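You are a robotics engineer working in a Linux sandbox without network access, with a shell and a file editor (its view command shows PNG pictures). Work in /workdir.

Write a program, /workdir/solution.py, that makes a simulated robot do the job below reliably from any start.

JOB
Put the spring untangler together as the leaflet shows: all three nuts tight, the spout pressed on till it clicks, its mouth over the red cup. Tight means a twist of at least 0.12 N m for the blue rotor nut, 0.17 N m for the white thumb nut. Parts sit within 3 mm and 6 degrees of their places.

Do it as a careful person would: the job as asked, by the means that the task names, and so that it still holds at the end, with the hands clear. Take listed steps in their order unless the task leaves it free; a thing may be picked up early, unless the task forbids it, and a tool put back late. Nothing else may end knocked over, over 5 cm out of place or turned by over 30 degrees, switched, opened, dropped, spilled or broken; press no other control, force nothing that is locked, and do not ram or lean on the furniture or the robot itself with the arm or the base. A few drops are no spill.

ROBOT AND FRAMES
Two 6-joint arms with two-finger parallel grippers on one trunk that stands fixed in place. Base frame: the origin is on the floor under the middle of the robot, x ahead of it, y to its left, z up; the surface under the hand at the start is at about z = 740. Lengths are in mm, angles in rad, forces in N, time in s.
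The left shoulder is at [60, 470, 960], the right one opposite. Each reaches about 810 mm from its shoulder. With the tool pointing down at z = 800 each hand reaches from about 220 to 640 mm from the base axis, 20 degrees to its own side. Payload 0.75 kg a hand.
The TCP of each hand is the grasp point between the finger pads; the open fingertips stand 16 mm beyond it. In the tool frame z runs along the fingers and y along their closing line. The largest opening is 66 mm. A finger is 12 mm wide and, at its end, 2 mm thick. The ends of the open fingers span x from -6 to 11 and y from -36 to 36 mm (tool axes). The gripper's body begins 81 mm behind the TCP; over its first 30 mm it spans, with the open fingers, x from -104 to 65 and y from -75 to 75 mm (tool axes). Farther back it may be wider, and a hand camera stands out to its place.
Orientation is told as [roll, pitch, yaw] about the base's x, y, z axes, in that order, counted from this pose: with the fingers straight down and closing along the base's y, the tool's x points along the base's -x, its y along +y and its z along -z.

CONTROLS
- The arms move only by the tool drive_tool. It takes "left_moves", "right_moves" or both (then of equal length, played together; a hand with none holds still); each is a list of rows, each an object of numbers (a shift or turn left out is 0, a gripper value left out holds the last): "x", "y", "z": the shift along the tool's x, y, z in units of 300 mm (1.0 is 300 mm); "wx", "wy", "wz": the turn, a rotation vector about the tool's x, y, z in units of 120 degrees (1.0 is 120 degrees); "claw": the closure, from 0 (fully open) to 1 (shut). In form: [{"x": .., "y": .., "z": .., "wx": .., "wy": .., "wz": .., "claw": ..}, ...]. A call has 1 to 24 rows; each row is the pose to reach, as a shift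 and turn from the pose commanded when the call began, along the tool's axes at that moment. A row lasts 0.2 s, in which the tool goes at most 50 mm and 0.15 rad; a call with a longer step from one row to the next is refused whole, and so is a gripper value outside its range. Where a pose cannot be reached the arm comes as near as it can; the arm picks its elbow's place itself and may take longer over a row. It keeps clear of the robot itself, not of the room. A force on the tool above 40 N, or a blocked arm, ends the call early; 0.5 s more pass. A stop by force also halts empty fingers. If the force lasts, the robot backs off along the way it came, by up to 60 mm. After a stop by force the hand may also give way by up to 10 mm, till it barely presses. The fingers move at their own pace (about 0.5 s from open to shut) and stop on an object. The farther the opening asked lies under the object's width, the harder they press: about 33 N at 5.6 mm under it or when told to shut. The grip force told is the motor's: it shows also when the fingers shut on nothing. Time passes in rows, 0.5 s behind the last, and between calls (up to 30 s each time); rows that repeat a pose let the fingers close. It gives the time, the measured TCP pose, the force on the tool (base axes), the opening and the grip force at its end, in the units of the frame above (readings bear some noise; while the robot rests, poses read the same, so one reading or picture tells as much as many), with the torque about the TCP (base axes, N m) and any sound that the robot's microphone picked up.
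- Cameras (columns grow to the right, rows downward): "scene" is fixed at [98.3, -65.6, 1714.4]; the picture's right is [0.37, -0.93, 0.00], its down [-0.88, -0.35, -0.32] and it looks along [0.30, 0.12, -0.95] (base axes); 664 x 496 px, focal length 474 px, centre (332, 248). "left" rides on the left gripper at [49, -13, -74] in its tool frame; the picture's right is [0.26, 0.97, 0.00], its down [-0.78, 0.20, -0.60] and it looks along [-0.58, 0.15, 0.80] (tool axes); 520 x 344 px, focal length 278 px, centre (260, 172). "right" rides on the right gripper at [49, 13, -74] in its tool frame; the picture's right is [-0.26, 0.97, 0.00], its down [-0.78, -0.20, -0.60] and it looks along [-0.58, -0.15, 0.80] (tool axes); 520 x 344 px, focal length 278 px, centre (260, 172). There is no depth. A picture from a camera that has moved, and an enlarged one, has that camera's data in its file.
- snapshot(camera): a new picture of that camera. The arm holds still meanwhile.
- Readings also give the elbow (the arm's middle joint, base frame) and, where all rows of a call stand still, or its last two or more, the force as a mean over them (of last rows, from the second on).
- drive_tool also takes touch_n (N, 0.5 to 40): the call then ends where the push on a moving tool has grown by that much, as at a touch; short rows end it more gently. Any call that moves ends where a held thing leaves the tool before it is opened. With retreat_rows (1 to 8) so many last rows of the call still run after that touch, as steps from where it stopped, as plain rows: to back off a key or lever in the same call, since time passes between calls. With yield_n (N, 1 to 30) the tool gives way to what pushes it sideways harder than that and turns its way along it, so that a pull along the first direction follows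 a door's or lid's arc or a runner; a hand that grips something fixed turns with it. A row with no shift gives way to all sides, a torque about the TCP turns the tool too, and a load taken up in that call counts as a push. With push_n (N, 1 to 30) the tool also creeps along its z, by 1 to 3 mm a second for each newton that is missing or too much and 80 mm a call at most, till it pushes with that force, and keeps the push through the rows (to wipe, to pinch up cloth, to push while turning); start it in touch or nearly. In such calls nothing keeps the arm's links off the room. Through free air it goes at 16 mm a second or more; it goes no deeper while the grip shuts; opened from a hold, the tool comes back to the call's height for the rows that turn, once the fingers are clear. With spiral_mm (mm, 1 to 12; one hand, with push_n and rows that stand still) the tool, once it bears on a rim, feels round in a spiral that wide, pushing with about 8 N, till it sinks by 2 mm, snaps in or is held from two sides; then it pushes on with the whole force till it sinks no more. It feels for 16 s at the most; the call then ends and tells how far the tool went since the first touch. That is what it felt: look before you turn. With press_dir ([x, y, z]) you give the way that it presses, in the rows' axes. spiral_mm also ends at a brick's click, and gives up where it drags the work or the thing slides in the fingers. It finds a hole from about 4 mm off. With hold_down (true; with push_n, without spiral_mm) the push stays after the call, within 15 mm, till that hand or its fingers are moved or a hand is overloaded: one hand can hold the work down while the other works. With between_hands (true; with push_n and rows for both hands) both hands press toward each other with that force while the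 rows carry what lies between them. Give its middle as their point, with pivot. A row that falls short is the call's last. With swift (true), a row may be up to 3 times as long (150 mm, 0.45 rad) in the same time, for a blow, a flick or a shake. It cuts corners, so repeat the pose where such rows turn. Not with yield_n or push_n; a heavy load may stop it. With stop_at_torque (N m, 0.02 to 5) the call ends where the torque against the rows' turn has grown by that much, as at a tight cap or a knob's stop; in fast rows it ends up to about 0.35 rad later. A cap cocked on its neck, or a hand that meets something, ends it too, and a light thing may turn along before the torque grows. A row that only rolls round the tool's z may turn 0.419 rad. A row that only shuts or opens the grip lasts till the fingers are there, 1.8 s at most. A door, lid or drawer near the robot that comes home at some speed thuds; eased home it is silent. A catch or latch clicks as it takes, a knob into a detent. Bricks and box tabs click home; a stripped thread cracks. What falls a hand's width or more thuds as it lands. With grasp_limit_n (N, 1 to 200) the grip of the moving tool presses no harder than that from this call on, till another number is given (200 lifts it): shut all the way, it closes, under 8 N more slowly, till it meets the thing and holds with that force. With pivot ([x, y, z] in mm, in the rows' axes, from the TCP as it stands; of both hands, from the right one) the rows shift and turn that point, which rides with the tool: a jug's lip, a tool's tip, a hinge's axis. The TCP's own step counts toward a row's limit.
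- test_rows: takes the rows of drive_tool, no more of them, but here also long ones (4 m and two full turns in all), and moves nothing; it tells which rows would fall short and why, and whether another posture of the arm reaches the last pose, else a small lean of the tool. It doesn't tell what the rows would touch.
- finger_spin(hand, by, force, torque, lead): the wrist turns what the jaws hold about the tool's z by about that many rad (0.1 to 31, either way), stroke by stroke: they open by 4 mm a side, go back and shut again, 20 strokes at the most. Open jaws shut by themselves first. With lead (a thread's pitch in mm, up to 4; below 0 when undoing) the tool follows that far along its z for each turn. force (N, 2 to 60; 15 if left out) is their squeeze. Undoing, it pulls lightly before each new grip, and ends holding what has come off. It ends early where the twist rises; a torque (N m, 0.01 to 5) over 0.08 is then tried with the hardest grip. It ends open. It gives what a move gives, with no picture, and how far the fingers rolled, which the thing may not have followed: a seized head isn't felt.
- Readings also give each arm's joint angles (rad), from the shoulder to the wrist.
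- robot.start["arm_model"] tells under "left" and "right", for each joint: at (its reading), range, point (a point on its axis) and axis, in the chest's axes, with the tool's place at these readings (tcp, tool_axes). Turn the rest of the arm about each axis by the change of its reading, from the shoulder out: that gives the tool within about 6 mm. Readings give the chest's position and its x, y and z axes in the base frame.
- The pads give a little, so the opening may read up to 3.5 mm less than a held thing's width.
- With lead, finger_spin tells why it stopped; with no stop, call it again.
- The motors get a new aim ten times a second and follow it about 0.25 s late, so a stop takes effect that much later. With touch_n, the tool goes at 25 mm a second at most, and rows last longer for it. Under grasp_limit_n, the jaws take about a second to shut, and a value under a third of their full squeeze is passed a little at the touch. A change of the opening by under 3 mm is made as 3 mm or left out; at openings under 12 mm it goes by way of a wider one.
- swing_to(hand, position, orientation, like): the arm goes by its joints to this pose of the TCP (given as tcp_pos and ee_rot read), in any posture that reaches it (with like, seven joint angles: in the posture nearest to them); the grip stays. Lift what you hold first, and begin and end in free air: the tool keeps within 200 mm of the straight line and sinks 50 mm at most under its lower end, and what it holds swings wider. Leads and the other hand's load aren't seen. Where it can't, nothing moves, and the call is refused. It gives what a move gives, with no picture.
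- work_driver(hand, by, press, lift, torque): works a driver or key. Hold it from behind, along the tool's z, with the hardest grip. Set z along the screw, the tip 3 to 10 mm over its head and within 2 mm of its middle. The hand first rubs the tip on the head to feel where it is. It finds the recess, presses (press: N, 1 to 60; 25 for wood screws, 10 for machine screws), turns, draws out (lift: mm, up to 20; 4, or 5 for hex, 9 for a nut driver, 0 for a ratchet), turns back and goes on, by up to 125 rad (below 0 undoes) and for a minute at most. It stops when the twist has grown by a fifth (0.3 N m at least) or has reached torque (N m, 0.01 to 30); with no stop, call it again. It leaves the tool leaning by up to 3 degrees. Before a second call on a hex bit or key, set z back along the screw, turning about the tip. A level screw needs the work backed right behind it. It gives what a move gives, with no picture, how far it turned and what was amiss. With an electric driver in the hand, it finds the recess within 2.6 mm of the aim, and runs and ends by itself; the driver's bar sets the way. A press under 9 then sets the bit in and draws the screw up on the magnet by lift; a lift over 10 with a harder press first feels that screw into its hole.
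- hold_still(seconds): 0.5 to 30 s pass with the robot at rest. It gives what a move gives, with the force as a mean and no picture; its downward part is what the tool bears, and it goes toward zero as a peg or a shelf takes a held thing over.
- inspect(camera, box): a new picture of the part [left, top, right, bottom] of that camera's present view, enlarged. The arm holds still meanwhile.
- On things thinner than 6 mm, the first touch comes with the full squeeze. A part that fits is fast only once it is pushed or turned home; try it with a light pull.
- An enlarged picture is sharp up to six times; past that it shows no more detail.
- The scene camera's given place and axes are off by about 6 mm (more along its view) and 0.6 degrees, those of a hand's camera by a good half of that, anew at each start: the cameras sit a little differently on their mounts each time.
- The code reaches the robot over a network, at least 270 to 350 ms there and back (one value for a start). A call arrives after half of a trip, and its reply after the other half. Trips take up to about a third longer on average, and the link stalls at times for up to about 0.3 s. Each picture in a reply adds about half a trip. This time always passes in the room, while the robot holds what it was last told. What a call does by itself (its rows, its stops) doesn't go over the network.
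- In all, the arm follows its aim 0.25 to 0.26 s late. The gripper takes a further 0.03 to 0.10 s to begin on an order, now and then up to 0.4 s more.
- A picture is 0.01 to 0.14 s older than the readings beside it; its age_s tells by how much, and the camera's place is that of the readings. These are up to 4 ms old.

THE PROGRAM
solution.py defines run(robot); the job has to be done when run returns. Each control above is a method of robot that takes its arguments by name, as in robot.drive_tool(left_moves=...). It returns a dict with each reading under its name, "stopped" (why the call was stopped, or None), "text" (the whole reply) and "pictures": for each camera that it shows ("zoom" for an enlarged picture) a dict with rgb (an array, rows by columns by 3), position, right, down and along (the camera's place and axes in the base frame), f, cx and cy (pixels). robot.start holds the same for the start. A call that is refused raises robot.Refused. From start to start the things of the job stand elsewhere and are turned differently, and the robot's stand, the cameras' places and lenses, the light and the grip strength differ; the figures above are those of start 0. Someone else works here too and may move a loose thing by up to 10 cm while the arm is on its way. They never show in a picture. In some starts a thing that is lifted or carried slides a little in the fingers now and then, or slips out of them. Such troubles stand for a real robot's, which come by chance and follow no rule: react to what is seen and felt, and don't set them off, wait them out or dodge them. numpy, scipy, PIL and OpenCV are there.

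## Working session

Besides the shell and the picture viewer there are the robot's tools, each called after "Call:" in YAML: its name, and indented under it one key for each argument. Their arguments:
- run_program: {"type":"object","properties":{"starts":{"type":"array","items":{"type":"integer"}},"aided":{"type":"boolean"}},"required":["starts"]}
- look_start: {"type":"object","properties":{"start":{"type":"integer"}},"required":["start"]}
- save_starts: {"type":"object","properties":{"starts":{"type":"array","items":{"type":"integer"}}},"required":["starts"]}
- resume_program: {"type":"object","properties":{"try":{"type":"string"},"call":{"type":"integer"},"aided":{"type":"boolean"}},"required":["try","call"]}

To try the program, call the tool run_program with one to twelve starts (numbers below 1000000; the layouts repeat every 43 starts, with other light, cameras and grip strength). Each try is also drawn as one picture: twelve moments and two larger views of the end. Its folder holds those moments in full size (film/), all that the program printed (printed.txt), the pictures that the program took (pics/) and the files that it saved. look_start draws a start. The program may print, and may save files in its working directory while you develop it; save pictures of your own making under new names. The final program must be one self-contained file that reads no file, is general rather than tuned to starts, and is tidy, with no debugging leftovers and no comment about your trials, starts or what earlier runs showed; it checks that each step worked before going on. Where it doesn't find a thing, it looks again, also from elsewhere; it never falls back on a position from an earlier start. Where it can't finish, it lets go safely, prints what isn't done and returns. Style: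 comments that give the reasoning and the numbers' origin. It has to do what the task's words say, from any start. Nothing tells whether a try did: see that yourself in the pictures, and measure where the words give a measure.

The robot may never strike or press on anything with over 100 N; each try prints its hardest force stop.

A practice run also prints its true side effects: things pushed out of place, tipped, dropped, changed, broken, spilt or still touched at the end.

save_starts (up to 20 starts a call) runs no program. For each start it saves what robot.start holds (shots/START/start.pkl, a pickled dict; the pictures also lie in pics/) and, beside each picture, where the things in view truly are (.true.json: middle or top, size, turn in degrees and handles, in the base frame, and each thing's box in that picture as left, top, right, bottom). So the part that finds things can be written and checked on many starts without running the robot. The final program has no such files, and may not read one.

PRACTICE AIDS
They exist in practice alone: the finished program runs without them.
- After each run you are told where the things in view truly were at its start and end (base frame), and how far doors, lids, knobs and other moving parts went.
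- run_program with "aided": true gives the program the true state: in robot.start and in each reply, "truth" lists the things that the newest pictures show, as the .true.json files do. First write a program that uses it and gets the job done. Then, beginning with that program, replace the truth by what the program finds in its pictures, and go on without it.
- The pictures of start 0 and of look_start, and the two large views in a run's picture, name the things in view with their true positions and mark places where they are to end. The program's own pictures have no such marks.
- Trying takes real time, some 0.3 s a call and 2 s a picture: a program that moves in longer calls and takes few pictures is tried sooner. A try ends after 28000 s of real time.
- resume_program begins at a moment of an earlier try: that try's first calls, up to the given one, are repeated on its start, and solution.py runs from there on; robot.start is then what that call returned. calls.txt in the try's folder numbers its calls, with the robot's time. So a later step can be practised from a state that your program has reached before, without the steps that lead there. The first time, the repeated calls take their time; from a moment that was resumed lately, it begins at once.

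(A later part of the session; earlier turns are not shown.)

```bash
cd /workdir && cat src/70_fitting.py
```

```text
# ----------------------------------------------------------------------------- fitting the parts

# Farthest from a shoulder, along the table, that the upright tool works over the rods' tips.
UPRIGHT_REACH = 552.0
# The task asks for 0.12 and 0.17 N m; the rest is margin for what the wrist's reading is off.
TWIST = {"blue nut": 0.22, "white nut": 0.27}
# A nut slides down its rod to this height over its seat; there the thread, of 1 mm pitch, takes it.
THREAD, PITCH = 5.8, 1.0
# A nut is spun by its upper half, since the hand sinks a little with the strokes.
SPIN_HEIGHT = 2.5
# How far over its seat a part is brought before it is turned or pressed home.
STAND_OFF = {"blue nut": THREAD, "white nut": THREAD, "spout": 4.0}
# Where a part is tried, round the place that the pictures give for it.
PECKS = [np.zeros(3)] * 4 + [rz(2.4 * k) @ (0.7 + 0.1 * k, 0, 0) for k in range(8)]
RIM = np.vstack([np.linspace((*a, 0), (*b, 0), 20) for a, b in zip(PLATE, np.roll(PLATE, 1, 0))])


def overreach(B):
    """How far the places that need an upright tool lie beyond the nearer arm's reach."""
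    places = apply(B, [(0, ROD_Y, 0), (0, -ROD_Y, 0), (SPIGOT_X, 0, 0), (0, 0, 0)])[:, :2]
    far = np.min([np.linalg.norm(places - at[:2], axis=1) for at in SHOULDER.values()], axis=0)
    return far.max() - UPRIGHT_REACH


def drawn(B, x, shift):
    """The base after its point (x, 0) has been drawn by a short shift. It swivels like a trailer:
    its friction centres on x = 17 and resists turning as if it acted 100 mm from there."""
    lever = (x - 17) * B[:3, 0]
    yaw = yaw_of(B) + np.cross(lever, shift)[2] / (lever @ lever + 100 ** 2)
    return flat(*(apply(B, (x, 0, 0)) + shift)[:2], yaw, B[2, 3]) @ pose((-x, 0, 0))


def too_near(distances, passing, final):
    """Whether the plate's rim (a row for each pose) comes nearer than this, and than it is now."""
    now, *later = distances.min(1)
    return min(later) < min(passing, now - 1) or later[-1] < min(final, now - 1)


class Fitter(Hands):
    """The things that are done to the base."""

    # Drawing the base into reach.

    def plan_drag(self, stuck):
        """The grip and the course that disturb the fewest parts, and none that is `stuck`.

        The arms are ten times softer across their reach than along it, so the base is drawn
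        roughly toward the shoulder.
        """
        B, loose = self.base.T, [p for p in self.loose() if p not in stuck]
        fixed = self.clutter.space(self.room([self.base, *loose]).tree.data[1:])
        others = [(p, cKDTree(apply(p.T, skin(p.name))[:, :2])) for p in loose]
        fitted = [apply(B @ A, shape.skin()) for shape, A in self.body(self.base)[1:]]
        grips, plans = self.grips(self.base, B, self.room([self.base], fitted), lift=0), []
        for arm, x in {(grip.arm, grip.hold.contact[0]): 0 for grip in grips}:
            inward = unit((SHOULDER[arm.hand] - apply(B, (x, 0, 0))) * (1, 1, 0))
            for aside, length in product(range(-25, 26, 5), range(20, 300, 10)):
                course, count = [B], length // 35 + 1
                for _ in range(count):
                    course.append(drawn(course[-1], x, rz(aside * DEG) @ inward * length / count))
                rims, over = np.array([apply(A, RIM) for A in course]), overreach(course[-1])
                if not -50 < over < -10 or too_near(fixed[self.clutter.cells(rims)], 14, 14):
                    continue
                blockers = [p for p, tree in others if too_near(tree.query(rims[..., :2])[0], 10, 18)]
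                cost = (len(blockers) + length / 120 + over / 50 + (aside / 35) ** 2
                        + abs(yaw_of(inv(B) @ course[-1])))
                plans.append((cost, arm, x, course, blockers))
        itself, best = Room(apply(B, skin("base")), *fitted), (np.inf, None, [], [])
        for cost, arm, x, course, blockers in sorted(plans, key=lambda plan: plan[0]):
            room = self.room([self.base, *blockers]) if cost < best[0] else None
            for grip in [g for g in grips if g.arm is arm and g.hold.contact[0] == x]:
                if cost + 0.3 * grip.cost >= best[0]:
                    break
                tools = [(pose(apply(A - B, (x, 0, 0))) @ B @ grip.G, A) for A in course[1:]]
                tools.append((backed(tools[-1][0], HOVER), course[-1]))
                worst, cloud = max(strain(arm, T)[0] for T, _ in tools), gripper(grip.hold.opening)
                if cost + 0.3 * max(worst, grip.cost) < best[0] and all(
                        room.clearance(T, cloud) > 6 and itself.clearance(B @ inv(A) @ T, cloud) > 3
                        for T, A in tools):
                    best = cost + 0.3 * max(worst, grip.cost), grip, course, blockers
        if best[1] is None:
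            raise Trouble("there is no way to draw the base into reach")
        return best[1:]

    def drag(self, grip):
        """The base weighs more than a hand may lift, but it slides with about 12 N. It is drawn
        along its course a little at a time, for as long as it follows and its way is clear."""
        arm, x, course = grip.arm, grip.hold.contact[0], self.course
        self.reach_for(self.base, grip)
        self.close(arm, self.base, grip.hold)
        space = self.clutter.space(self.room([self.base]).tree.data[1:])
        start, pin = arm.tool(), apply(self.base.T, (x, 0, 0))
        lead = arm.pushing(12 * unit(apply(course[-1] - course[0], (x, 0, 0)))) - arm.q
        for goal in course[1:]:
            B, shift = self.base.T, (apply(goal, (x, 0, 0)) - pin) * (1, 1, 0)
            rims = [apply(A, RIM) for A in (B, drawn(B, x, apply(goal - B, (x, 0, 0))))]
            q = arm.joints(pose(shift) @ start, arm.q)
            if q is None or goal is not course[1] and too_near(space[self.clutter.cells(np.array(rims))], 0, 0):
                break
            stopped = arm.ease_to(q + lead)["stopped"]
            lead, held = arm.aim - arm.q, pin + (arm.tool() - start)[:3, 3]
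            self.base.T = drawn(B, x, held - apply(B, (x, 0, 0)))
            seen = not stopped and self.look_at_base(arm, 4.0)
            log("  drawn", (inv(goal) @ self.base.T)[:2, 3], yaw_of(inv(goal) @ self.base.T) / DEG, held - apply(self.base.T, (x, 0, 0)), arm.force, seen)  #DEV
            if not seen or norm((held - apply(self.base.T, (x, 0, 0)))[:2]) > 6:
                break
        arm.relax()
        arm.open_to(grip.hold.opening)
        self.back_off(arm)
        self.find_base(arm)

    def hemmed_in(self):
        """The loose parts that no hand could get at once the untangler stands beside them."""
        return [p for p in self.loose() if norm((p.T - self.site())[:2, 3]) < 230
                and not self.graspable(p, self.later_room(p, self.parts))]

    def draw_base_near(self):
        stuck = []
        for _ in range(10):
            self.course = []
            if overreach(self.base.T) < 0:
                for part in self.hemmed_in():
                    self.free_and_move(part)
                return
            grip, self.course, blockers = self.plan_drag(stuck)
            for part in blockers:
                if not self.free_and_move(part):
                    stuck.append(part)
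                    break
            else:
                for part in self.hemmed_in():
                    self.free_and_move(part)
                log(f"  drawing the base by {(self.site() - self.base.T)[:2, 3].round()} mm with "
                    f"the {grip.arm.hand} hand")
                self.drag(grip)
                stuck = []
        raise Trouble("the base doesn't come into reach")

    # Putting a part on.

    def placings(self, part):
        """The grips with which a part can be put in its place."""
        holds = [hold for hold in usable_holds(part.name) if hold.fits]
        grips = self.grips(part, self.base.T @ part.place, self.room([part]), holds, part.turns,
                           part.hover)
        for grip in grips:                            # the camera looks to one side of its fingers
            grip.cost += 2 * (middle_of(part.name, inv(grip.G))[1] * MIRROR[grip.arm.hand] > 10)
        return grips

    def fetch(self, part):
        """Gets the part into a hand that can fit it; returns that arm."""
        for _ in range(7):
            placings, arm = self.placings(part), self.holder(part)
            costs = {(grip.arm, grip.hold): grip.cost for grip in placings}
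            if not placings:
                raise Trouble(f"no hand can get to the place of the {part.name}")
            if arm and (arm, part.hold) in costs:
                return arm
            if arm:
                self.hand_over(part, arm, placings)
                continue
            self.uncover(part)
            grips = self.grips(part, part.T, self.room([part]))
            ways = [(grip.cost + costs.get((grip.arm, grip.hold), np.inf), grip) for grip in grips]
            # The spout lies on its side, so it has to change hands to be held from above.
            if part.name == "spout":
                ways += [(grip.cost + self.meeting(grip, placings)[0], grip) for grip in grips[:30]]
            cost, grip = min(ways, key=lambda way: way[0], default=(np.inf, None))
            if cost < np.inf:
                self.pick_up(part, grip)
            elif not (self.shift(part, self.takers(part)) or self.make_room(part)
                      or self.shift(part, [])):
                raise Trouble(f"no hand can get at the {part.name}")
        raise Trouble(f"the {part.name} doesn't get to a hand that can fit it")

    def put_on(self, part, arm):
        """Brings the held part over its place and lowers it there.

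        The hand strays by up to 1.5 mm on its way down, more than the holes allow. So where the
        part comes to rest too high, it is lifted a little and tried again, later also round about.
        """
        T = self.carried(part, self.grip_of(arm), self.base.T @ part.place, self.room(), part.turns,
                         part.hover)
        if T is None:
            self.put_away(arm, self.takers(part))
            raise Trouble(f"the {part.name} lay badly in the fingers")
        part.place, depth = inv(self.base.T) @ T, STAND_OFF.get(part.name, 0.0)

        def tool(height, aside=np.zeros(3)):
            return pose(aside + height * UP) @ self.base.T @ part.place @ inv(arm.holding[1])

        def height():
            return (arm.tool() @ arm.holding[1] - self.base.T @ part.place)[2, 3]
        self.travel(arm, tool(part.hover))
        if not self.look_at_base(arm, 1.0):
            self.find_base(arm)
            self.travel(arm, tool(part.hover))
        rest, self.rig.clicked = part.entry, False
        for k, aside in enumerate(PECKS):
            if k % 3 == 0:
                self.measure_held(arm)
            self.slide(arm, tool(rest + 4), speed=6.0)
            if k % 3 == 0:
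                self.look_at_base(arm, 1.0)
            arm.home_in(tool(rest + 2.5, aside), arm.holding[1][:3, 3], across=0.5, height=1.5,
                        degrees=1.2, tries=10)
            if arm.dip(height() - max(rest - 3, depth + 1)):
                self.lower(arm, tool(depth))
                self.measure_held(arm)                # it may have given way in the fingers
            rest = min(height(), part.entry + 2)
            log("  peck", k, gap(self.base.T @ part.place, arm.tool() @ arm.holding[1])[:3])  #DEV
            if rest < depth + 2.2 or self.rig.clicked:
                return
        raise Trouble(f"the {part.name} doesn't go on")

    def press_home(self, part, arm):
        """Presses straight down, harder and harder, until it clicks."""
        for force in range(8, 50, 4):
            if self.rig.clicked or arm.ease_to(arm.pushing(-force * UP))["stopped"]:
                break
            log("  press", force, arm.force, gap(self.base.T @ part.place, arm.tool() @ arm.holding[1]))  #DEV
        arm.relax()
        if not self.rig.clicked:
            raise Trouble(f"the {part.name} hasn't clicked")
        part.tight = True

    def seat(self, part, arm, shift=1.5, degrees=2.5):
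        """How a fitted part sits, as a six-vector from its place; None if it doesn't show."""
        place = self.base.T @ part.place
        cov = spinless(part, spread([shift, shift, 3.0], degrees))
        found = self.close_view(arm.hand, part, raised(place, max(part.height, 0)), cov, 12)[1]
        log("  seat", part.name, found.edges, found.paint, found.count, gap(place, found.T) / ([1] * 3 + [DEG] * 3))  #DEV
        return gap(place, found.T) if found.count >= 20 and found.edges > 0.42 else None

    def confirm(self, part, arm):
        """Sees that a part sits within the task's 3 mm and 6 degrees. One view can mislead, so
        it takes three against it before the part counts as loose again."""
        seats = []
        for k in range(3):
            if k:
                self.look_from_above(arm, apply(self.base.T, part.place[:3, 3]))
            self.check_base(arm, 1.0)
            seat = self.seat(part, arm)
            if seat is not None:
                if norm(seat[:3] - max(part.height, 0) * UP) < 2.6 and norm(seat[3:]) < 5 * DEG:
                    return
                seats.append(seat)
        if part.tight:                                # pulling at it would only lift the base
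            if seats:
                self.doubts.add(f"the {part.name} is fast, but looks off its place")
            return
        part.fitted = False
        part.T = self.base.T @ part.place @ nudge(np.median(seats, axis=0)) if seats else None
        if seats or not self.search([part]):
            raise Trouble(f"the {part.name} doesn't sit right")
        part.fitted = True
        self.doubts.add(f"the {part.name} was felt to go on, but doesn't show")

    # Nuts.

    def spinning(self, part):
        """The tool's pose for turning a nut on its rod."""
        return raised(self.base.T @ part.place, max(part.height, 0) + SPIN_HEIGHT) @ part.hold.G

    def take_nut(self, part):
        """Puts the open fingers round a nut that is on its rod; returns the arm."""
        holds = [hold for hold in HOLDS[part.name] if hold.fits]
        grips = self.grips(part, self.base.T @ part.place, self.room([part]), holds)
        if not grips:
            raise Trouble(f"no hand can get to the {part.name}")
        arm, part.hold = grips[0].arm, grips[0].hold.slid(grips[0].G)
        arm.open_to(part.hold.opening, grasp_limit_n=200)
        self.travel(arm, backed(self.spinning(part), HOVER - 12))
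        if not self.look_at_base(arm, 2.0):
            self.find_base(arm)
            self.travel(arm, backed(self.spinning(part), HOVER - 12))
        # Counted turns tell its height better than a picture, unless it hasn't followed them.
        seat = self.seat(part, arm, shift=0.5, degrees=0.3)
        if seat is not None and abs(seat[2] - part.height) > 3:
            part.height = float(np.clip(seat[2], 0, THREAD))
        self.slide(arm, backed(self.spinning(part), 18))
        arm.home_in(backed(self.spinning(part), 18), across=2, height=4, degrees=1.5)
        self.slide(arm, self.spinning(part), speed=5.0)
        arm.relax()
        return arm

    def centre_on(self, part, arm):
        """Sets the wrist's axis on the rod's, as it drifts a little with every stroke."""
        R, before = arm.tool()[:3, :3], arm.aim
        lag = np.clip(arm.q - arm.aim - sag(arm.q), -STICKING, STICKING)
        arm.home_in(pose(self.spinning(part)[:3, 3], turn(np.cross(R[:, 2], -UP)) @ R), (0, 0, 10),
                    across=1.0, height=1.8, degrees=1.5, tries=8)
        if arm.aim is not before:                     # the next stroke will shake the joints loose
            arm.ease_to(arm.q - sag(arm.q) - lag)

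    def stroke(self, part, arm):
        """The wrist's angles between which the fingers, opened round a nut, keep clear."""
        points = self.room([part]).tree.data
        room = Room(points[points[:, 2] > arm.tool()[2, 3] - FINGER_TIP + 6])
        angles = np.arange(-2.8, 2.81, 0.1)
        cloud = gripper(part.hold.width + 6)
        clear = np.array([room.clearance(arm.tool(np.r_[arm.q[:5], a]), cloud) for a in angles])
        runs, _ = ndimage.label(clear > min(8.0, clear.max() - 1))
        run = runs[np.argmin(np.where(runs > 0, abs(angles - arm.q[5]), np.inf))]
        # After three quarters of a turn each new grip centres the hand across the last one.
        return angles[runs == run][:48][[0, -1]][::MIRROR[arm.hand]]

    def tighten(self, part, arm, last):
        """Turns on slowly with the hardest grip. Tells whether the twist has stopped the wrist
        twice running before it got to `last`."""
        way, stops = MIRROR[arm.hand], 0
        arm.open_to(0, grasp_limit_n=200)
        while stops < 2 and way * (last - arm.q[5]) > 0.15:
            arm.roll_to(arm.q[5])                     # the stop counts from the twist at the start
            before = arm.q[5]
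            reply = arm.roll_to(before + way * min(way * (last - before), 0.8), step=0.035,
                                stop_at_torque=TWIST[part.name])
            stops = stops + 1 if "torque" in (reply["stopped"] or "") else 0
            log("  tighten", round(abs(arm.q[5] - before), 2), stops, arm.opening)  #DEV
            if reply["stopped"] and not stops:
                raise Trouble(f"the {arm.hand} arm was stopped: {reply['stopped']}")
        return stops == 2

    def screw(self, part, stop_short=0.0):
        """Turns a nut down, stroke by stroke, until it is tight or `stop_short` over its seat."""
        if part.tight or stop_short and part.height < stop_short + 0.1:
            return
        arm = self.take_nut(part)
        self.centre_on(part, arm)
        first, last = self.stroke(part, arm)
        way, opening, seated = MIRROR[arm.hand], part.hold.width + 6, False
        log("  stroke", arm.hand, first, last)  #DEV
        while not part.tight and (not stop_short or part.height > stop_short + 0.1):
            if part.height < -4:
                raise Trouble(f"the {part.name} turns without getting tight")
            # The closed fingers follow the nut; if they end up off its place, the base has crept.
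            crept = norm((arm.tool() - self.spinning(part))[:2, 3]) > 1.2
            self.checked(arm, arm.roll_to(first, opening))
            if crept:
                self.look_at_base(arm, 1.0)
            self.centre_on(part, arm)
            if not stop_short and (seated or part.height < 0.3):
                part.tight = self.tighten(part, arm, last)
            else:
                # A light grip slips at about 0.2 N m, so a late stop does the thread no harm.
                angle = min(abs(last - first), (part.height - stop_short) * 2 * PI / PITCH)
                reply = arm.roll_to(first + way * angle, 0, 0.4 if part.height > 1.3 else 0.2,
                                    grasp_limit_n=15, stop_at_torque=0.1)
                seated = bool(reply["stopped"]) and part.height < 2.5
            part.height -= PITCH * max(abs(arm.q[5] - first), 0.6) / (2 * PI)
            log("  turned", round(part.height, 2), seated, crept, arm.opening, (arm.tool() - self.spinning(part))[:3, 3])  #DEV
            if abs(arm.opening - part.hold.width) > 3.5:
                raise Trouble(f"the fingers have lost the {part.name}")
        arm.open_to(opening, grasp_limit_n=200)
        self.back_off(arm)
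        if part.tight:
            part.height = 0.0
            self.confirm(part, arm)
```

```bash
cd /workdir && cat src/60_bench.py
```

```text
# ------------------------------------------------------------------------- moving and looking

PARKED = {hand: pose((250, -400 * MIRROR[hand], 1100), DOWN) for hand in HANDS}
# The table within the arms' reach, in cells that one enlarged picture shows sharply enough.
CELLS = [np.array([(x + dx, y + dy, TABLE) for dx, dy in product((0, 160), (0, 190))])
         for x, y in product(range(190, 660, 160), range(-370, 380, 190))]
LOOKOUTS = [np.array([x, y, TABLE]) for y, x in product((30, 240, -200), (530, 320))]


def log(*words):
    print(*words, flush=True)


class Bench:
    """What is known of the table, how the arms move over it, and how things are found on it."""

    def __init__(self, robot):
        self.rig = Rig(robot)
        self.arms = self.rig.arms
        self.base, self.board, self.parts = Part("base"), Part("board"), make_parts()
        self.clutter = Clutter()
        self.clutter.carve(self.rig.lenses["scene"])
        self.course = []                              # poses that the base is about to go through
        self.mirages = []                             # where a close look didn't find a part
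        self.doubts = set()                           # to be told at the end
        self.rng, self.calibrated = np.random.default_rng(0), False

    # What stands where.

    def holder(self, part):
        return next((a for a in self.arms.values() if a.holding and a.holding[0] is part), None)

    def other(self, arm):
        return next(a for a in self.arms.values() if a is not arm)

    def loose(self):
        return [p for p in self.parts if not p.fitted and p.T is not None and not self.holder(p)]

    def body(self, part):
        """A part's shape; for the base, together with all that has been fitted to it."""
        return alone(part.name) + [(p.shape, raised(p.place, p.height)) for p in self.parts
                                   if p.fitted and part is self.base]

    def things(self, without=()):
        """(part, pose) of all that has a model and isn't in a hand."""
        things = [(p, p.T) for p in (self.base, self.board, *self.loose()) if p.T is not None]
        if self.base not in without:
            things += [(p, self.base.T @ raised(p.place, p.height)) for p in self.parts if p.fitted]
        return [(p, T) for p, T in things if p not in without]

    def room(self, without=(), extra=()):
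        return Room(self.clutter.points(), PLATFORM, *extra,
                    *(apply(T, skin(p.name)) for p, T in self.things(without)))

    def site(self):
        """Where the base is going to stand."""
        return self.course[-1] if self.course else self.base.T

    def later_room(self, part, without=(), extra=()):
        """The room as it will be when this part's turn comes."""
        turns = [k for k, p in enumerate(self.parts) if p.name == part.name]
        built = [apply(self.site() @ p.place, skin(p.name)) for p in (self.base, *self.parts[:turns[-1]])]
        return self.room([part, self.base, *self.parts[:turns[0]], *without], [*built, *extra])

    def load(self, arm):
        """The gripper's points and those of what it holds."""
        cloud = gripper(round(arm.opening))
        if arm.holding:
            part, H = arm.holding
            points = apply(H, skin(part.name)[::5])
            cloud = np.vstack([cloud, np.c_[points, np.ones(len(points))]])
        return cloud

    def outline(self, arm):
        return apply(arm.tool(), self.load(arm)[:, :3])

    # Moving.

    def checked(self, arm, reply):
        if arm.holding:
            self.feel_held(arm)
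        if reply["stopped"]:
            raise Trouble(f"the {arm.hand} arm was stopped: {reply['stopped']}")

    def feel_held(self, arm):
        """The fingers close up when a thing leaves them."""
        part = arm.holding[0]
        if arm.opening < max(0.8, 0.4 * part.hold.width):
            arm.holding, part.T = None, None
            arm.open_to(30, grasp_limit_n=200)
            raise Trouble(f"the {part.name} has slipped out of the fingers")

    def travel(self, arm, T):
        other, parking = self.other(arm), T is PARKED[arm.hand]
        if not parking and not other.holding:
            self.park(other)
        goal = arm.joints(T)
        if goal is None:
            raise Trouble(f"the {arm.hand} arm can't reach there")
        room = self.room(extra=[self.outline(other)])
        path, short = route(arm, goal, room, self.load(arm))
        if short > 9 and not parking:
            raise Trouble(f"the {arm.hand} arm has no clear way")
        self.checked(arm, arm.follow(path, speed=26.0 if arm.holding or short > 9 else 36.0))
        arm.bound_aim()

    def park(self, arm):
        if norm(gap(arm.tool(), PARKED[arm.hand])[:3]) > 60:
            self.travel(arm, PARKED[arm.hand])

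    def slide(self, arm, T, speed=12.0):
        self.checked(arm, arm.slide(T, speed))

    def lower(self, arm, T):
        """Goes down to T in short stages, or until the hand stops following.

        The joints are soft, so an aim a few mm beyond a contact presses with a few newtons.
        """
        stalls = 0
        for _ in range(14):
            left = (arm.tool() - T)[2, 3]
            if left < 0.5 or stalls == 2:
                break
            self.slide(arm, raised(T, left - min(7.0, left + 2) - 2 * stalls), speed=3.0)
            stalls = stalls + 1 if left - (arm.tool() - T)[2, 3] < 0.8 else 0

    def viewpoints(self, arm, target, count):
        """Postures high over the table from which the target shows just beyond the fingers."""
        mount, room, found = camera_mount(arm.hand), self.room(), []
        ray = mount[:3, :3] @ unit((0, -0.22, 1))
        for _ in range(20000):
            eye = self.rng.uniform((240, -330, 1030), (560, 330, 1160))
            R, sight = rz(self.rng.uniform(-PI, PI)) @ DOWN, unit(target - eye)
            R = turn(unit(np.cross(R @ ray, sight)) * np.arccos(R @ ray @ sight)) @ R
            T = pose(eye - R @ mount[:3, 3], R)
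            cost, q = strain(arm, T)
            if cost < 6 and T[2, 3] > 970 and room.clearance(T, self.load(arm), 45) > 40:
                found.append(q)
                if len(found) == count:
                    return np.array(found)
        raise Trouble(f"the {arm.hand} arm has nowhere to look from")

    def look_from_above(self, arm, target):
        """Each time from a new place: the nearest to the target of a few."""
        tools = [arm.tool(q) for q in self.viewpoints(arm, target, 4)]
        self.travel(arm, min(tools, key=lambda T: norm(T[:3, 3] - target)))

    # Looking at a thing that is believed to be somewhere.

    def close_view(self, camera, part, T, cov, margin):
        """A new close-up and the part fitted to it."""
        picture = self.rig.close_up(camera, apply(T, skin(part.name)[::20]), margin)
        if picture is None:
            return None, Fit(T, np.zeros((6, 6)), 0.0, 0.0, 0)
        others = [(p.shape, A) for p, A in self.things([part]) if norm((A - T)[:3, 3]) < 200]
        for arm in self.arms.values():
            if arm.holding and arm.holding[0] is not part:
                others.append((arm.holding[0].shape, arm.tool() @ arm.holding[1]))
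            if arm.holding and arm.hand != camera:
                others.append((fingers_shape(round(arm.opening)), arm.tool()))
        found = fit([picture], self.body(part), T, cov, others)
        found.T = tempered(part.name, found, T, cov, picture.pose[:3, 3])
        return picture, found

    def look_at(self, arm, part, shift):
        """Brings a loose part's pose up to date."""
        if part is self.base:
            return self.check_base(arm, shift)
        for cov, margin in ((resting(part, part.T, shift), 6 + 2 * shift),
                            (resting(part, part.T, 9, height=7, tilt=5), 30)):
            found = self.close_view(arm.hand, part, part.T, cov, margin)[1]
            if convincing(part.name, found):
                part.T = levelled(part.name, found.T)
                return
        self.mirages.append((part.name, middle_of(part.name, part.T)))
        part.T = None
        raise Trouble(f"the {part.name} isn't where it was")

    def look_at_base(self, arm, shift):
        """Fits the base to new pictures until it holds still; tells whether it showed."""
        for _ in range(5):
            before, cov = self.base.T, spread([shift, shift, 0.2], [0.1, 0.1, 0.7 * shift])
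            found = self.close_view(arm.hand, self.base, before, cov, 3 * shift)[1]
            if found.edges < 0.48 or found.count < 60:
                return False
            # It stands level on the table, and what counts is where its upper end is.
            self.base.T = flat(*apply(found.T, 90 * UP)[:2], yaw_of(found.T), before[2, 3])
            moved = norm(gap(before, self.base.T) * (1, 1, 0, 0, 0, 80))
            if max(shift, moved) < 2:
                break
            shift = max(min(shift, moved / 2), 0.8)
        return True

    def check_base(self, arm, shift):
        """Brings the base's pose up to date; if it doesn't show from here, the hand goes up."""
        if not self.look_at_base(arm, shift):
            self.find_base(arm)

    def find_base(self, arm):
        """From above all of the base shows, so that a wrong match is told from the right one."""
        for k in range(5):
            if k == 2 and self.search([self.base]):
                break
            self.look_from_above(arm, apply(self.base.T, (34, 0, 90)))
            if self.look_at_base(arm, 9.0):
                return
        raise Trouble("the base is nowhere to be seen")

    def measure_held(self, arm, camera=None):
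        """Finds how the part really lies in the fingers; tells whether it showed."""
        self.feel_held(arm)
        part, H = arm.holding
        T, pads = arm.tool() @ H, arm.tool() @ pose((PAD_X, 0, 10))
        # It can slide and turn between the pads far more than across them.
        for shift, degrees in (((1.2, 0.5, 1.2), (2, 3, 2)), ((4, 1, 4), (5, 14, 6))):
            cov = spinless(part, seen_from(pads, T, shift, degrees))
            picture, found = self.close_view(camera or arm.hand, part, T, cov, 8 + 3 * shift[0])
            if found.count >= 20 and found.edges > 0.45:
                arm.holding = part, inv(arm.tool(None if camera else picture.q)) @ found.T
                return True
        return False

    # Searching the table.

    def grounded(self, part, T, eye):
        """One view tells little of distance: T is moved along the line of sight until the thing
        rests on the table, the peg board or the base's plate."""
        points = apply(T, skin(part.name))
        floor = np.full(len(points), TABLE)
        for slab, top in ((self.board, 12), (self.base, 10)):
            if slab.T is not None and part in self.parts:
                normals, limits, _ = slab.shape.blocks[0]
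                below = apply(inv(slab.T), points) * (1, 1, 0) + 5 * UP
                floor[(below @ normals.T < limits - 3).all(1)] = TABLE + top
        ray = eye - middle_of(part.name, T)
        return pose(ray / ray[2] * (floor - points[:, 2]).max()) @ T

    def identify(self, camera, part, guesses):
        """Tries the best guesses for each resting attitude on close-ups; the winner or None."""
        name, size, tried, best = part.name, size_of(part.name), [], (0.72, None)
        alike = Room(*(apply(T, skin(p.name)) for p, T in self.things([part])
                       if colour_of(p.name) == colour_of(name) and p in self.parts))
        # From afar, the same thing would be mistaken for the part again.
        wrong = [at for kind, at in self.mirages if kind == name and camera == "scene"]
        guesses = sorted((guess for guess in guesses
                          if all(norm(middle_of(name, guess[2]) - at) > 12 for at in wrong)),
                         key=lambda guess: -guess[0])
        for merit, rest, T in guesses:
            middle, near = middle_of(name, T), [at for k, at in tried if k == rest]
            if (merit < 0.55 * guesses[0][0] or len(near) == (2 if rest else 4)
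                    or any(norm(middle - at) < size for at in near)
                    or alike.tree.query(middle)[0] < 8.5):
                continue
            tried.append((rest, middle))
            T = self.grounded(part, T, self.rig.camera_pose(camera)[:3, 3])
            cov = resting(part, T, 2 + 0.06 * size, height=3, tilt=14 if name == "spout" else 1)
            picture, found = self.close_view(camera, part, T, cov, 14)
            if name == "spout":                       # its outline changes as it tilts
                picture, found = self.close_view(camera, part, found.T, 0.4 * cov, 14)
            if convincing(name, found):
                # Upside down, a thing shows only some of the same edges, and those fit as well.
                merit = found.merit + 0.12 * (rest == 0) - 0.6 * spill(picture, name, found.T)
                if merit > best[0]:
                    best = merit, self.grounded(part, levelled(name, found.T), picture.pose[:3, 3])
        return best[1]

    def search(self, parts):
        """Looks for things all over the table, with the scene camera and then with the hands'
        from one place after another. Returns those that it doesn't find."""
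        # What may lie on top of others, or carry them, comes first.
        missing = sorted(parts, key=lambda part: part.name not in ("base", "board", "spout"))
        for target in [None, *LOOKOUTS]:
            if not missing:
                break
            if target is None:
                camera, cells = "scene", CELLS
                for arm in self.arms.values():
                    self.park(arm)
            else:
                arm = self.arms[HANDS[int(target[1] < 0)]]
                arm = self.other(arm) if arm.holding else arm
                camera, cells = arm.hand, [c for c in CELLS if norm(c.mean(0) - target) < 240]
                self.look_from_above(arm, target)
                arm.open_to(WIDEST)
            guesses = {part.name: [] for part in missing}
            for cell in cells:
                picture = self.rig.close_up(camera, np.vstack([cell, cell + 50 * UP]), 30)
                if picture is not None:
                    self.clutter.carve(picture)
                    for name, part in {part.name: part for part in missing}.items():
                        guesses[name] += scan(picture, name, self.body(part), cell)
            for part in missing[:]:
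                T = self.identify(camera, part, guesses[part.name])
                if T is not None:
                    part.T = T
                    self.clutter.explain(apply(T, skin(part.name)))
                    missing.remove(part)
        return missing

    # Calibration.

    def base_view(self, picture, shift, degrees):
        """The base as a camera that may be this far off shows it, first wide, then enlarged."""
        B = self.base.T
        cov = seen_from(picture.pose, B, shift, degrees) + spread((10, 10, 3), (0.5, 0.5, 2))
        found = fit([picture], alone("base"), B, cov)
        picture.cache.clear()
        if found.edges > 0.45:
            picture = self.rig.close_up(picture.camera, apply(found.T, skin("base")[::50]), 10)
            found = fit([picture], alone("base"), found.T,
                        np.linalg.inv(0.1 * found.information + np.linalg.inv(cov)))
            picture.cache.clear()
            if found.edges > 0.58:
                return [(picture, inv(picture.pose) @ found.T, found.information)]
        return []

    def finger_view(self, arm, picture):
        tool, blinds, picture.blinds = arm.tool(picture.q), picture.blinds, []
        found = fit([picture], [(fingers_shape(picture.opening), np.eye(4))], tool,
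                    seen_from(picture.pose, tool, 4, 0.3) + spread(0.01, 0.01))
        picture.blinds = blinds
        return [(picture, inv(picture.pose) @ found.T, found.information)] * (found.edges > 0.85)

    def calibrate(self):
        """Each hand camera looks at the base from eight sides, and at its own fingers."""
        if self.search([self.base]):
            raise Trouble("the base is nowhere to be seen")
        scene_views, base_views, finger_views, wide = [], [], [], []
        for arm in self.arms.values():
            postures = self.viewpoints(arm, apply(self.base.T, (34, 0, 70)), 120)
            scaled, chosen, views = postures / postures.std(0), [0], []
            while len(chosen) < 8:                    # as unlike as can be
                apart = np.linalg.norm(scaled[:, None] - scaled[chosen], axis=2).min(1)
                chosen.append(apart.argmax())
            for k, q in enumerate(sorted(postures[chosen], key=lambda q: q[5])):
                # An arm may be in the scene camera's way, so it tries until it has a good view.
                scene_views = scene_views or self.base_view(self.rig.snapshot("scene"), 6, 0.6)
                self.travel(arm, arm.tool(q))
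                arm.open_to((WIDEST, 48)[k % 2])
                wide.append(self.rig.snapshot(arm.hand))
                finger_views += self.finger_view(arm, wide[-1])
                views += self.base_view(wide[-1], 8, 2.5)
            if len(views) < 6:
                raise Trouble(f"the {arm.hand} camera doesn't make out the base")
            base_views += views
        self.base.T, misses = self.rig.calibrate(scene_views + base_views, finger_views, self.base.T)
        log(f"calibrated on {len(scene_views)} + {len(base_views)} + {len(finger_views)} views, "
            f"which miss by {np.median(misses):.1f} to {misses.max():.1f} standard deviations")
        if np.quantile(misses, 0.8) > 6:
            raise Trouble("the views of the base disagree")
        self.clutter, self.calibrated = Clutter(), True
        for picture in wide:
            self.rig.place(picture)
            self.clutter.carve(picture)
            picture.cache.clear()
        self.clutter.carve(self.rig.snapshot("scene"))
        self.clutter.explain(apply(self.base.T, skin("base")))
```

```bash
cd /workdir && cat dev/sim.py && cat src/25_parts.py
```

```text
# sim.py [-v] ids... : kinematic dry run. id = start + 100*variant (variant 0 = the real layout)
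import os, sys, json, glob
os.makedirs('/tmp/h', exist_ok=True); os.chdir('/tmp/h')
for f in sorted(glob.glob('/workdir/src/*.py')) + ['/workdir/dev/debug.py']: exec(compile(open(f).read(), f, 'exec'))
V = '-v' in sys.argv; LOG = []
def log(*a):
    LOG.append(' '.join(map(str, a)))
    if V and not LOG[-1].startswith(('  peck', '  seat', '  stroke')): print(LOG[-1], flush=True)
def tr(*a): pass
OK = dict(stopped=None, text='')
def play(self, aims, claw=None, **k):
    self.aim = aims[-1]; self.q = self.aim + sag(self.aim + sag(self.aim))
    if claw is not None: self.opening = WIDEST * (1 - claw)
    return OK
def follow(self, path, *a, **k): self.q = np.array(path[-1]); self.forget_aim(); return OK
def home_in(self, T, *a, **k):
    q = self.joints(T, self.q)
    if q is None: log('  home_in out of range'); return False
    self.q = q; self.forget_aim(); return True
Arm.play, Arm.follow, Arm.home_in = play, follow, home_in
Arm.dip = lambda s, d: s.home_in(raised(s.tool(), -d))
Rig.snapshot = lambda s, c: None
Clutter.carve = lambda s, p: None
_init = Room.__init__
def init(self, *clouds):
    _init(self, *clouds); P = self.tree.data[1:]; self.low = (P.min(0) if len(P) else np.zeros(3)) - 42
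    I = ((P - self.low) / 13).astype(int); g = np.zeros((I.max(0) if len(P) else np.zeros(3, int)) + 5, np.uint8); g[tuple(I.T)] = 1; self.g = ndimage.maximum_filter(g, 5); self.top = np.array(g.shape) - 1
def clearance(self, T, cloud, most=20.0):
    P = apply(T, cloud[:, :3]); r = cloud[:, 3]
    if most <= 20:
        I = np.minimum(np.maximum(((P - self.low) / 13).astype(int), 0), self.top); k = self.g[I[:, 0], I[:, 1], I[:, 2]] > 0; P, r = P[k], r[k]
        if not len(P): return most
        most = min(most, float((self.tree.query(P[::16], distance_upper_bound=most + 6)[0] - r[::16]).min()))
    return min(float((self.tree.query(P, distance_upper_bound=max(most, -5) + 6)[0] - r).min()), most)
Room.__init__, Room.clearance = init, clearance
_points = Clutter.points
def points(self):
    if 'memo' not in self.__dict__: self.memo = _points(self)
    return self.memo
Clutter.points = points
RNG = np.random.default_rng(0)
class Sim(Job):
    def look_at(s, arm, part, shift): pass
    def look_at_base(s, arm, shift): return True
    def measure_held(s, arm, camera=None): return True
    def seat(s, part, *a, **k): return np.r_[0, 0, max(part.height, 0), 0, 0, 0]
    def close(s, arm, part, hold): arm.opening = hold.width
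    def lower(s, arm, T): arm.home_in(T)
    def press_home(s, part, arm): part.tight = True
    def review(s): pass
    def search(s, parts): return parts
    def set_down(s, arm, T): Job.set_down(s, arm, pose((*RNG.normal(size=2) * 1.5, 0)) @ T)
    def screw(s, part, stop_short=0.0):
        arm = s.take_nut(part); a, b = s.stroke(part, arm); s.back_off(arm); part.height = stop_short
        if abs(a - b) < 1.2: log('  SHORT STROKE', part.name, abs(a - b))
    def drag(s, grip):
        s.reach_for(s.base, grip); x = grip.hold.contact[0]
        B = s.course[-1] @ pose((x, 0, 0)) @ flat(*RNG.normal(size=2) * 3, RNG.normal() * (0.03 + 0.0006 * x), 0) @ pose((-x, 0, 0))
        grip.arm.home_in(pose(apply(B - s.base.T, (x, 0, 0))) @ grip.arm.tool()); s.base.T = B; s.back_off(grip.arm); s.find_base(grip.arm)
        log('  by the', 'dish' if x else 'shaft')
def vary(job, rng):
    parts = [job.base] + job.parts; olds = [p.T for p in parts]
    for p in parts: p.T = None
    for p, T in zip(parts, olds):
        space = np.minimum(job.clutter.space(job.room().tree.data[1:]), job.clutter.depth(job.clutter.levels > 0))
        tree = cKDTree(job.room().tree.data[:, :2]); m = middle_of(p.name, T); free = job.clutter.depth(job.clutter.levels > 0)
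        for k in range(3000):
            xy = m[:2] + rng.uniform(-1, 1, 2) * (35 if p is job.base else 60 + k / 20)
            if p is not job.base and (rng.random() < 0.15 or 'nut' in p.name): xy = rng.uniform((220, -230), (620, 300))
            A = flat(*xy, rng.uniform(-PI, PI)) @ RESTS[p.name][rng.integers(2) * (p.name == 'spout')]
            P = apply(A, skin(p.name)[::3])
            if xy[0] < 620 and free[job.clutter.cells(P)].min() > 4 and tree.query(P[:, :2])[0].min() > 8 and (p.name != 'base' or True):
                inside = [q for q in parts if q.T is not None and norm((middle_of(q.name, q.T) - middle_of(p.name, A))[:2]) < 42]
                if not inside: break
        p.T = A
def one(i):
    del LOG[:]; t0 = time.time(); DBG['robot'] = None
    job = _U(open('/workdir/dev/lay/%d.pkl' % (i % 100), 'rb')).load(); job.__class__ = Sim
    job.__dict__.update(course=[], doubts=set(), mirages=[]); job.rig.clicked = False
    if i >= 100: vary(job, np.random.default_rng(i))
    if V: draw_map(job, '/tmp/h/m0.png')
    done = True
    try:
        for k, (title, step) in enumerate(job.steps()[2:]):
            if V: print(title)
            for attempt in range(3):
                try:
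                    if attempt: job.recover(afresh=attempt % 2 == 0)
                    step(); break
                except Trouble as t: log('  TROUBLE', t)
            else: done = False; break
            if V and k == 0: draw_map(job, '/tmp/h/m1.png')
    except Exception: done = False; log('  TROUBLE', traceback.format_exc()[-700:])
    if V:
        draw_map(job, '/tmp/h/m2.png'); cv2.imwrite('/workdir/pics/a.png', np.hstack([cv2.resize(cv2.imread('/tmp/h/m%d.png' % k)[:, 100:860], None, fx=.6, fy=.6, interpolation=cv2.INTER_AREA) for k in range(3)]))
    moves = [l.split('moving the ')[1].split(' with')[0].replace('white nut', 'wn').replace('blue nut', 'bn') for l in LOG if 'moving the' in l]
    drags = [l.split('by ')[1].replace(' mm with the', '').replace(' hand', '').replace('.', '') for l in LOG if 'drawing' in l or 'by the' in l]
    odd = list(dict.fromkeys(l.strip() for l in LOG if 'TROUBLE' in l or 'SHORT' in l or 'range' in l))
    return done, len(moves), '%d %s %.0fs %s | %s %s' % (i, 'ok' if done else 'FAIL', time.time() - t0, ' '.join(drags), ','.join(moves), ' ; '.join(odd))
if __name__ == '__main__':
    from multiprocessing import Pool
    cv2.setNumThreads(1); [usable_holds(n) for n in HOLDS]
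    ids = [j for a in sys.argv[1:] if a[0] != '-' for j in (range(int(a.split('-')[0]), int(a.split('-')[1]) + 1) if '-' in a else [int(a)])]
    out = []
    for r in (map(one, ids) if len(ids) == 1 else Pool(2).imap(one, ids)):
        out.append(r)
        if '-q' not in sys.argv or 'TROUBLE' in r[2] or 'SHORT' in r[2]: print(r[2], flush=True)
    print('ok', sum(r[0] for r in out), 'of', len(out), 'moves %.1f' % np.mean([r[1] for r in out]))


# ------------------------------------------------------------------------------ parts and holds

class Hold:
    """A way to grip a part: the tool's pose in the part's frame, and the width between the pads."""

    def __init__(self, contact, closing, approach, width, beyond=6.0, pad=PAD_X, fits=True, cost=0.0):
        R = np.array([np.cross(closing, approach), closing, approach]).T
        self.G = pose(contact - R @ (pad, 0, FINGER_TIP - beyond), R)
        self.contact, self.width, self.cost = contact, width, cost
        self.fits = fits                              # whether the part can be assembled so
        self.opening = min(width + 13, WIDEST)

    def slid(self, G):
        """This hold as it has really turned out."""
        hold = copy(self)
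        hold.G = G
        return hold


def fan(contact, closing, approach, width, leans, both=False, **details):
    """Holds that lean about the closing line, so that the pads stay flat on the part."""
    closings = [np.array(closing, float)] + both * [-np.array(closing, float)]
    return [Hold(np.array(contact, float), c, turn(np.multiply(closing, lean * DEG)) @ approach,
                 width, **details) for c in closings for lean in leans]


def make_holds():
    x, y, down = np.eye(3)[0], np.eye(3)[1], -UP
    upright = (0, 15, -15, 30, -30, 42, -42, 52, -52)
    fallen = (70, -70, 90, -90, 110, -110, 135, -135, 160, -160, 180)
    holds = {
        "rotor": fan((20, 0, 11.5), y, down, 3, upright[:7], beyond=5),
        "drum": fan((0, 38.5, 62), y, down, 3, upright, True, beyond=7),
        "lid": [h for a in np.arange(12) * PI / 6
                for h in fan((SOCKET_X, 0, 17), rz(a) @ y, down, 24.8, upright[:7], beyond=5.5)],
        "cup": fan((0, 0, 36), y, down, 48, upright),
        "funnel": fan((0, 0, 47), y, down, 56, upright),
        "spout": fan((3, 0, 23.5), y, down, 15.8, (0, 12, -12), True),
        "base": []}
    for a in np.arange(24) * PI / 12:                 # round things, which let the base swivel
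        holds["base"] += fan((DISH_X, 0, 72), rz(a) @ y, down, 57, upright)
        holds["base"] += fan((0, 0, 90), rz(a) @ y, down, 7.8, upright, cost=2)
    for side in (1, -1):
        for along in (30, 38, 46):
            holds["spout"] += fan((along, 0, SPOUT_RISE), UP, side * y, 15.8, upright, True,
                                  beyond=4.5, fits=False)
        for leg, width in (((SPOUT_SPAN, 0, 3), 15.8), ((0, 0, 8), 22)):
            holds["spout"] += fan(leg, x, side * y, width, upright, True, beyond=4.5, fits=False,
                                  cost=0.5)
    for name, width in (("blue nut", 23), ("white nut", 24.4)):
        # To be spun, a nut has to sit on the wrist's axis.
        holds[name] = fan((0, 0, 10), y, down, width, (0,), pad=0)
        holds[name] += fan((0, 0, 10), y, down, width, upright[1:] + fallen, fits=False)
    return holds


HOLDS = make_holds()
ROUND = [pose(R=rz(a)) for a in np.arange(24) * PI / 12]
# Turns about its own axis that leave a part looking the same.
SAME = {"rotor": ROUND[::6], **dict.fromkeys(("lid", "spout", "base", "board"), ROUND[:1])}


class Part:
    """`place` is its pose on the base, `entry` how far above that it meets what it goes on."""

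    def __init__(self, name, place=(0, 0, 0), entry=0.0):
        self.name, self.shape = name, SHAPES[name]
        self.place, self.entry = pose(place), entry
        self.hover = 45.0 if name == "drum" else entry + 16           # the drum, over the rotor
        self.T, self.fitted = None, False             # T: where it lies; None while not known
        self.hold = None                              # the last one it was taken with
        self.height, self.tight = 0.0, False          # of a nut on its thread
        self.same = SAME.get(name, ROUND)
        self.turns = ROUND if name == "rotor" else self.same          # that it may be fitted with


def make_parts():
    """In the leaflet's order."""
    hub, lid = COLLAR_TOP + ROTOR_HEIGHT, RING_TOP + DRUM_HEIGHT
    top = lid + LID_THICK
    return [Part("rotor", (0, 0, COLLAR_TOP), SHAFT_TIP - COLLAR_TOP),
            Part("blue nut", (0, 0, hub), SHAFT_TIP - hub),
            Part("drum", (0, 0, RING_TOP), DISC_TOP - RING_TOP),
            Part("lid", (0, 0, lid), ROD_TIP - lid),
            Part("white nut", (0, ROD_Y, top), ROD_TIP - top),
            Part("white nut", (0, -ROD_Y, top), ROD_TIP - top),
            Part("cup", (DISH_X, 0, DISH_FLOOR), DISH_TOP - DISH_FLOOR),
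            Part("spout", (SPIGOT_X, 0, top), SPIGOT_TOP - LID_THICK),
            Part("funnel", (SOCKET_X, 0, lid + SOCKET_TOP - FUNNEL_SUNK), FUNNEL_SUNK)]


# Thin plastic is held gently, in N.
GRIP_LIMIT = {"cup": 12, "funnel": 12}


def laid(name, R):
    """The pose in which a thing in this attitude touches the table, centred on the origin."""
    points = skin(name) @ R[:3, :3].T
    low, high = points.min(0), points.max(0)
    return pose(-np.r_[(low + high)[:2] / 2, low[2]], R[:3, :3])


def make_rests():
    """The attitudes in which each thing can lie on the table, the usual one first."""
    side, over = ry(PI / 2), rx(PI)
    # On its side the funnel rests on its band and the tip of its stem, the spout on its collar.
    rests = {"blue nut": [side, over], "white nut": [side, over], "cup": [side, over],
             "rotor": [over], "lid": [over], "drum": [side], "base": [], "board": [],
             "funnel": [ry(np.arctan2(42, 20)), over]}
    rests = {name: [np.eye(3)] + more for name, more in rests.items()}
    rests["spout"] = [ry(2.5 * DEG) @ rx(side * 90 * DEG) for side in (1, -1)]
    return {name: [laid(name, R) for R in rests[name]] for name in rests}


RESTS = make_rests()


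def levelled(name, T):
    """T set exactly to a resting attitude, if it is within 4 degrees of one."""
    middle = skin(name).mean(0)
    for rest in RESTS[name] if name != "spout" else []:
        up = T[:3, :3] @ rest[2, :3]
        if name not in SAME:                          # a round thing rests at any turn
            up = T[:3, :3] @ np.r_[unit(T[2, :2] + 1e-9) * norm(rest[2, :2]), rest[2, 2]]
        if up[2] > np.cos(4 * DEG):
            R = turn(np.cross(up, UP)) @ T[:3, :3]
            return pose(apply(T, middle) - R @ middle, R)
    return T


def spinless(part, cov):
    """Takes the freedom to turn about its own axis from a round thing: no picture shows it."""
    if part.name in SAME:
        return cov
    keep = np.diag([1, 1, 1, 1, 1, 0.0])
    return keep @ cov @ keep + spread(0.01, 0.01)


def resting(part, T, shift, height=0.8, tilt=0.5):
    """Uncertainty of a thing that lies on the table and may be `shift` mm off."""
    if part.name == "spout":                          # it lies at any angle, propped on other things
        height, tilt = max(height, 0.5 + 0.5 * shift), max(tilt, 1 + shift)
    return spinless(part, seen_from(pose(middle_of(part.name, T)), T, (shift, shift, height),
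                                    (tilt, tilt, 1.5 * shift)))


def convincing(name, found):
    return found.count >= 20 and found.edges > 0.45 and (found.paint > 0.45 or name == "drum")
```

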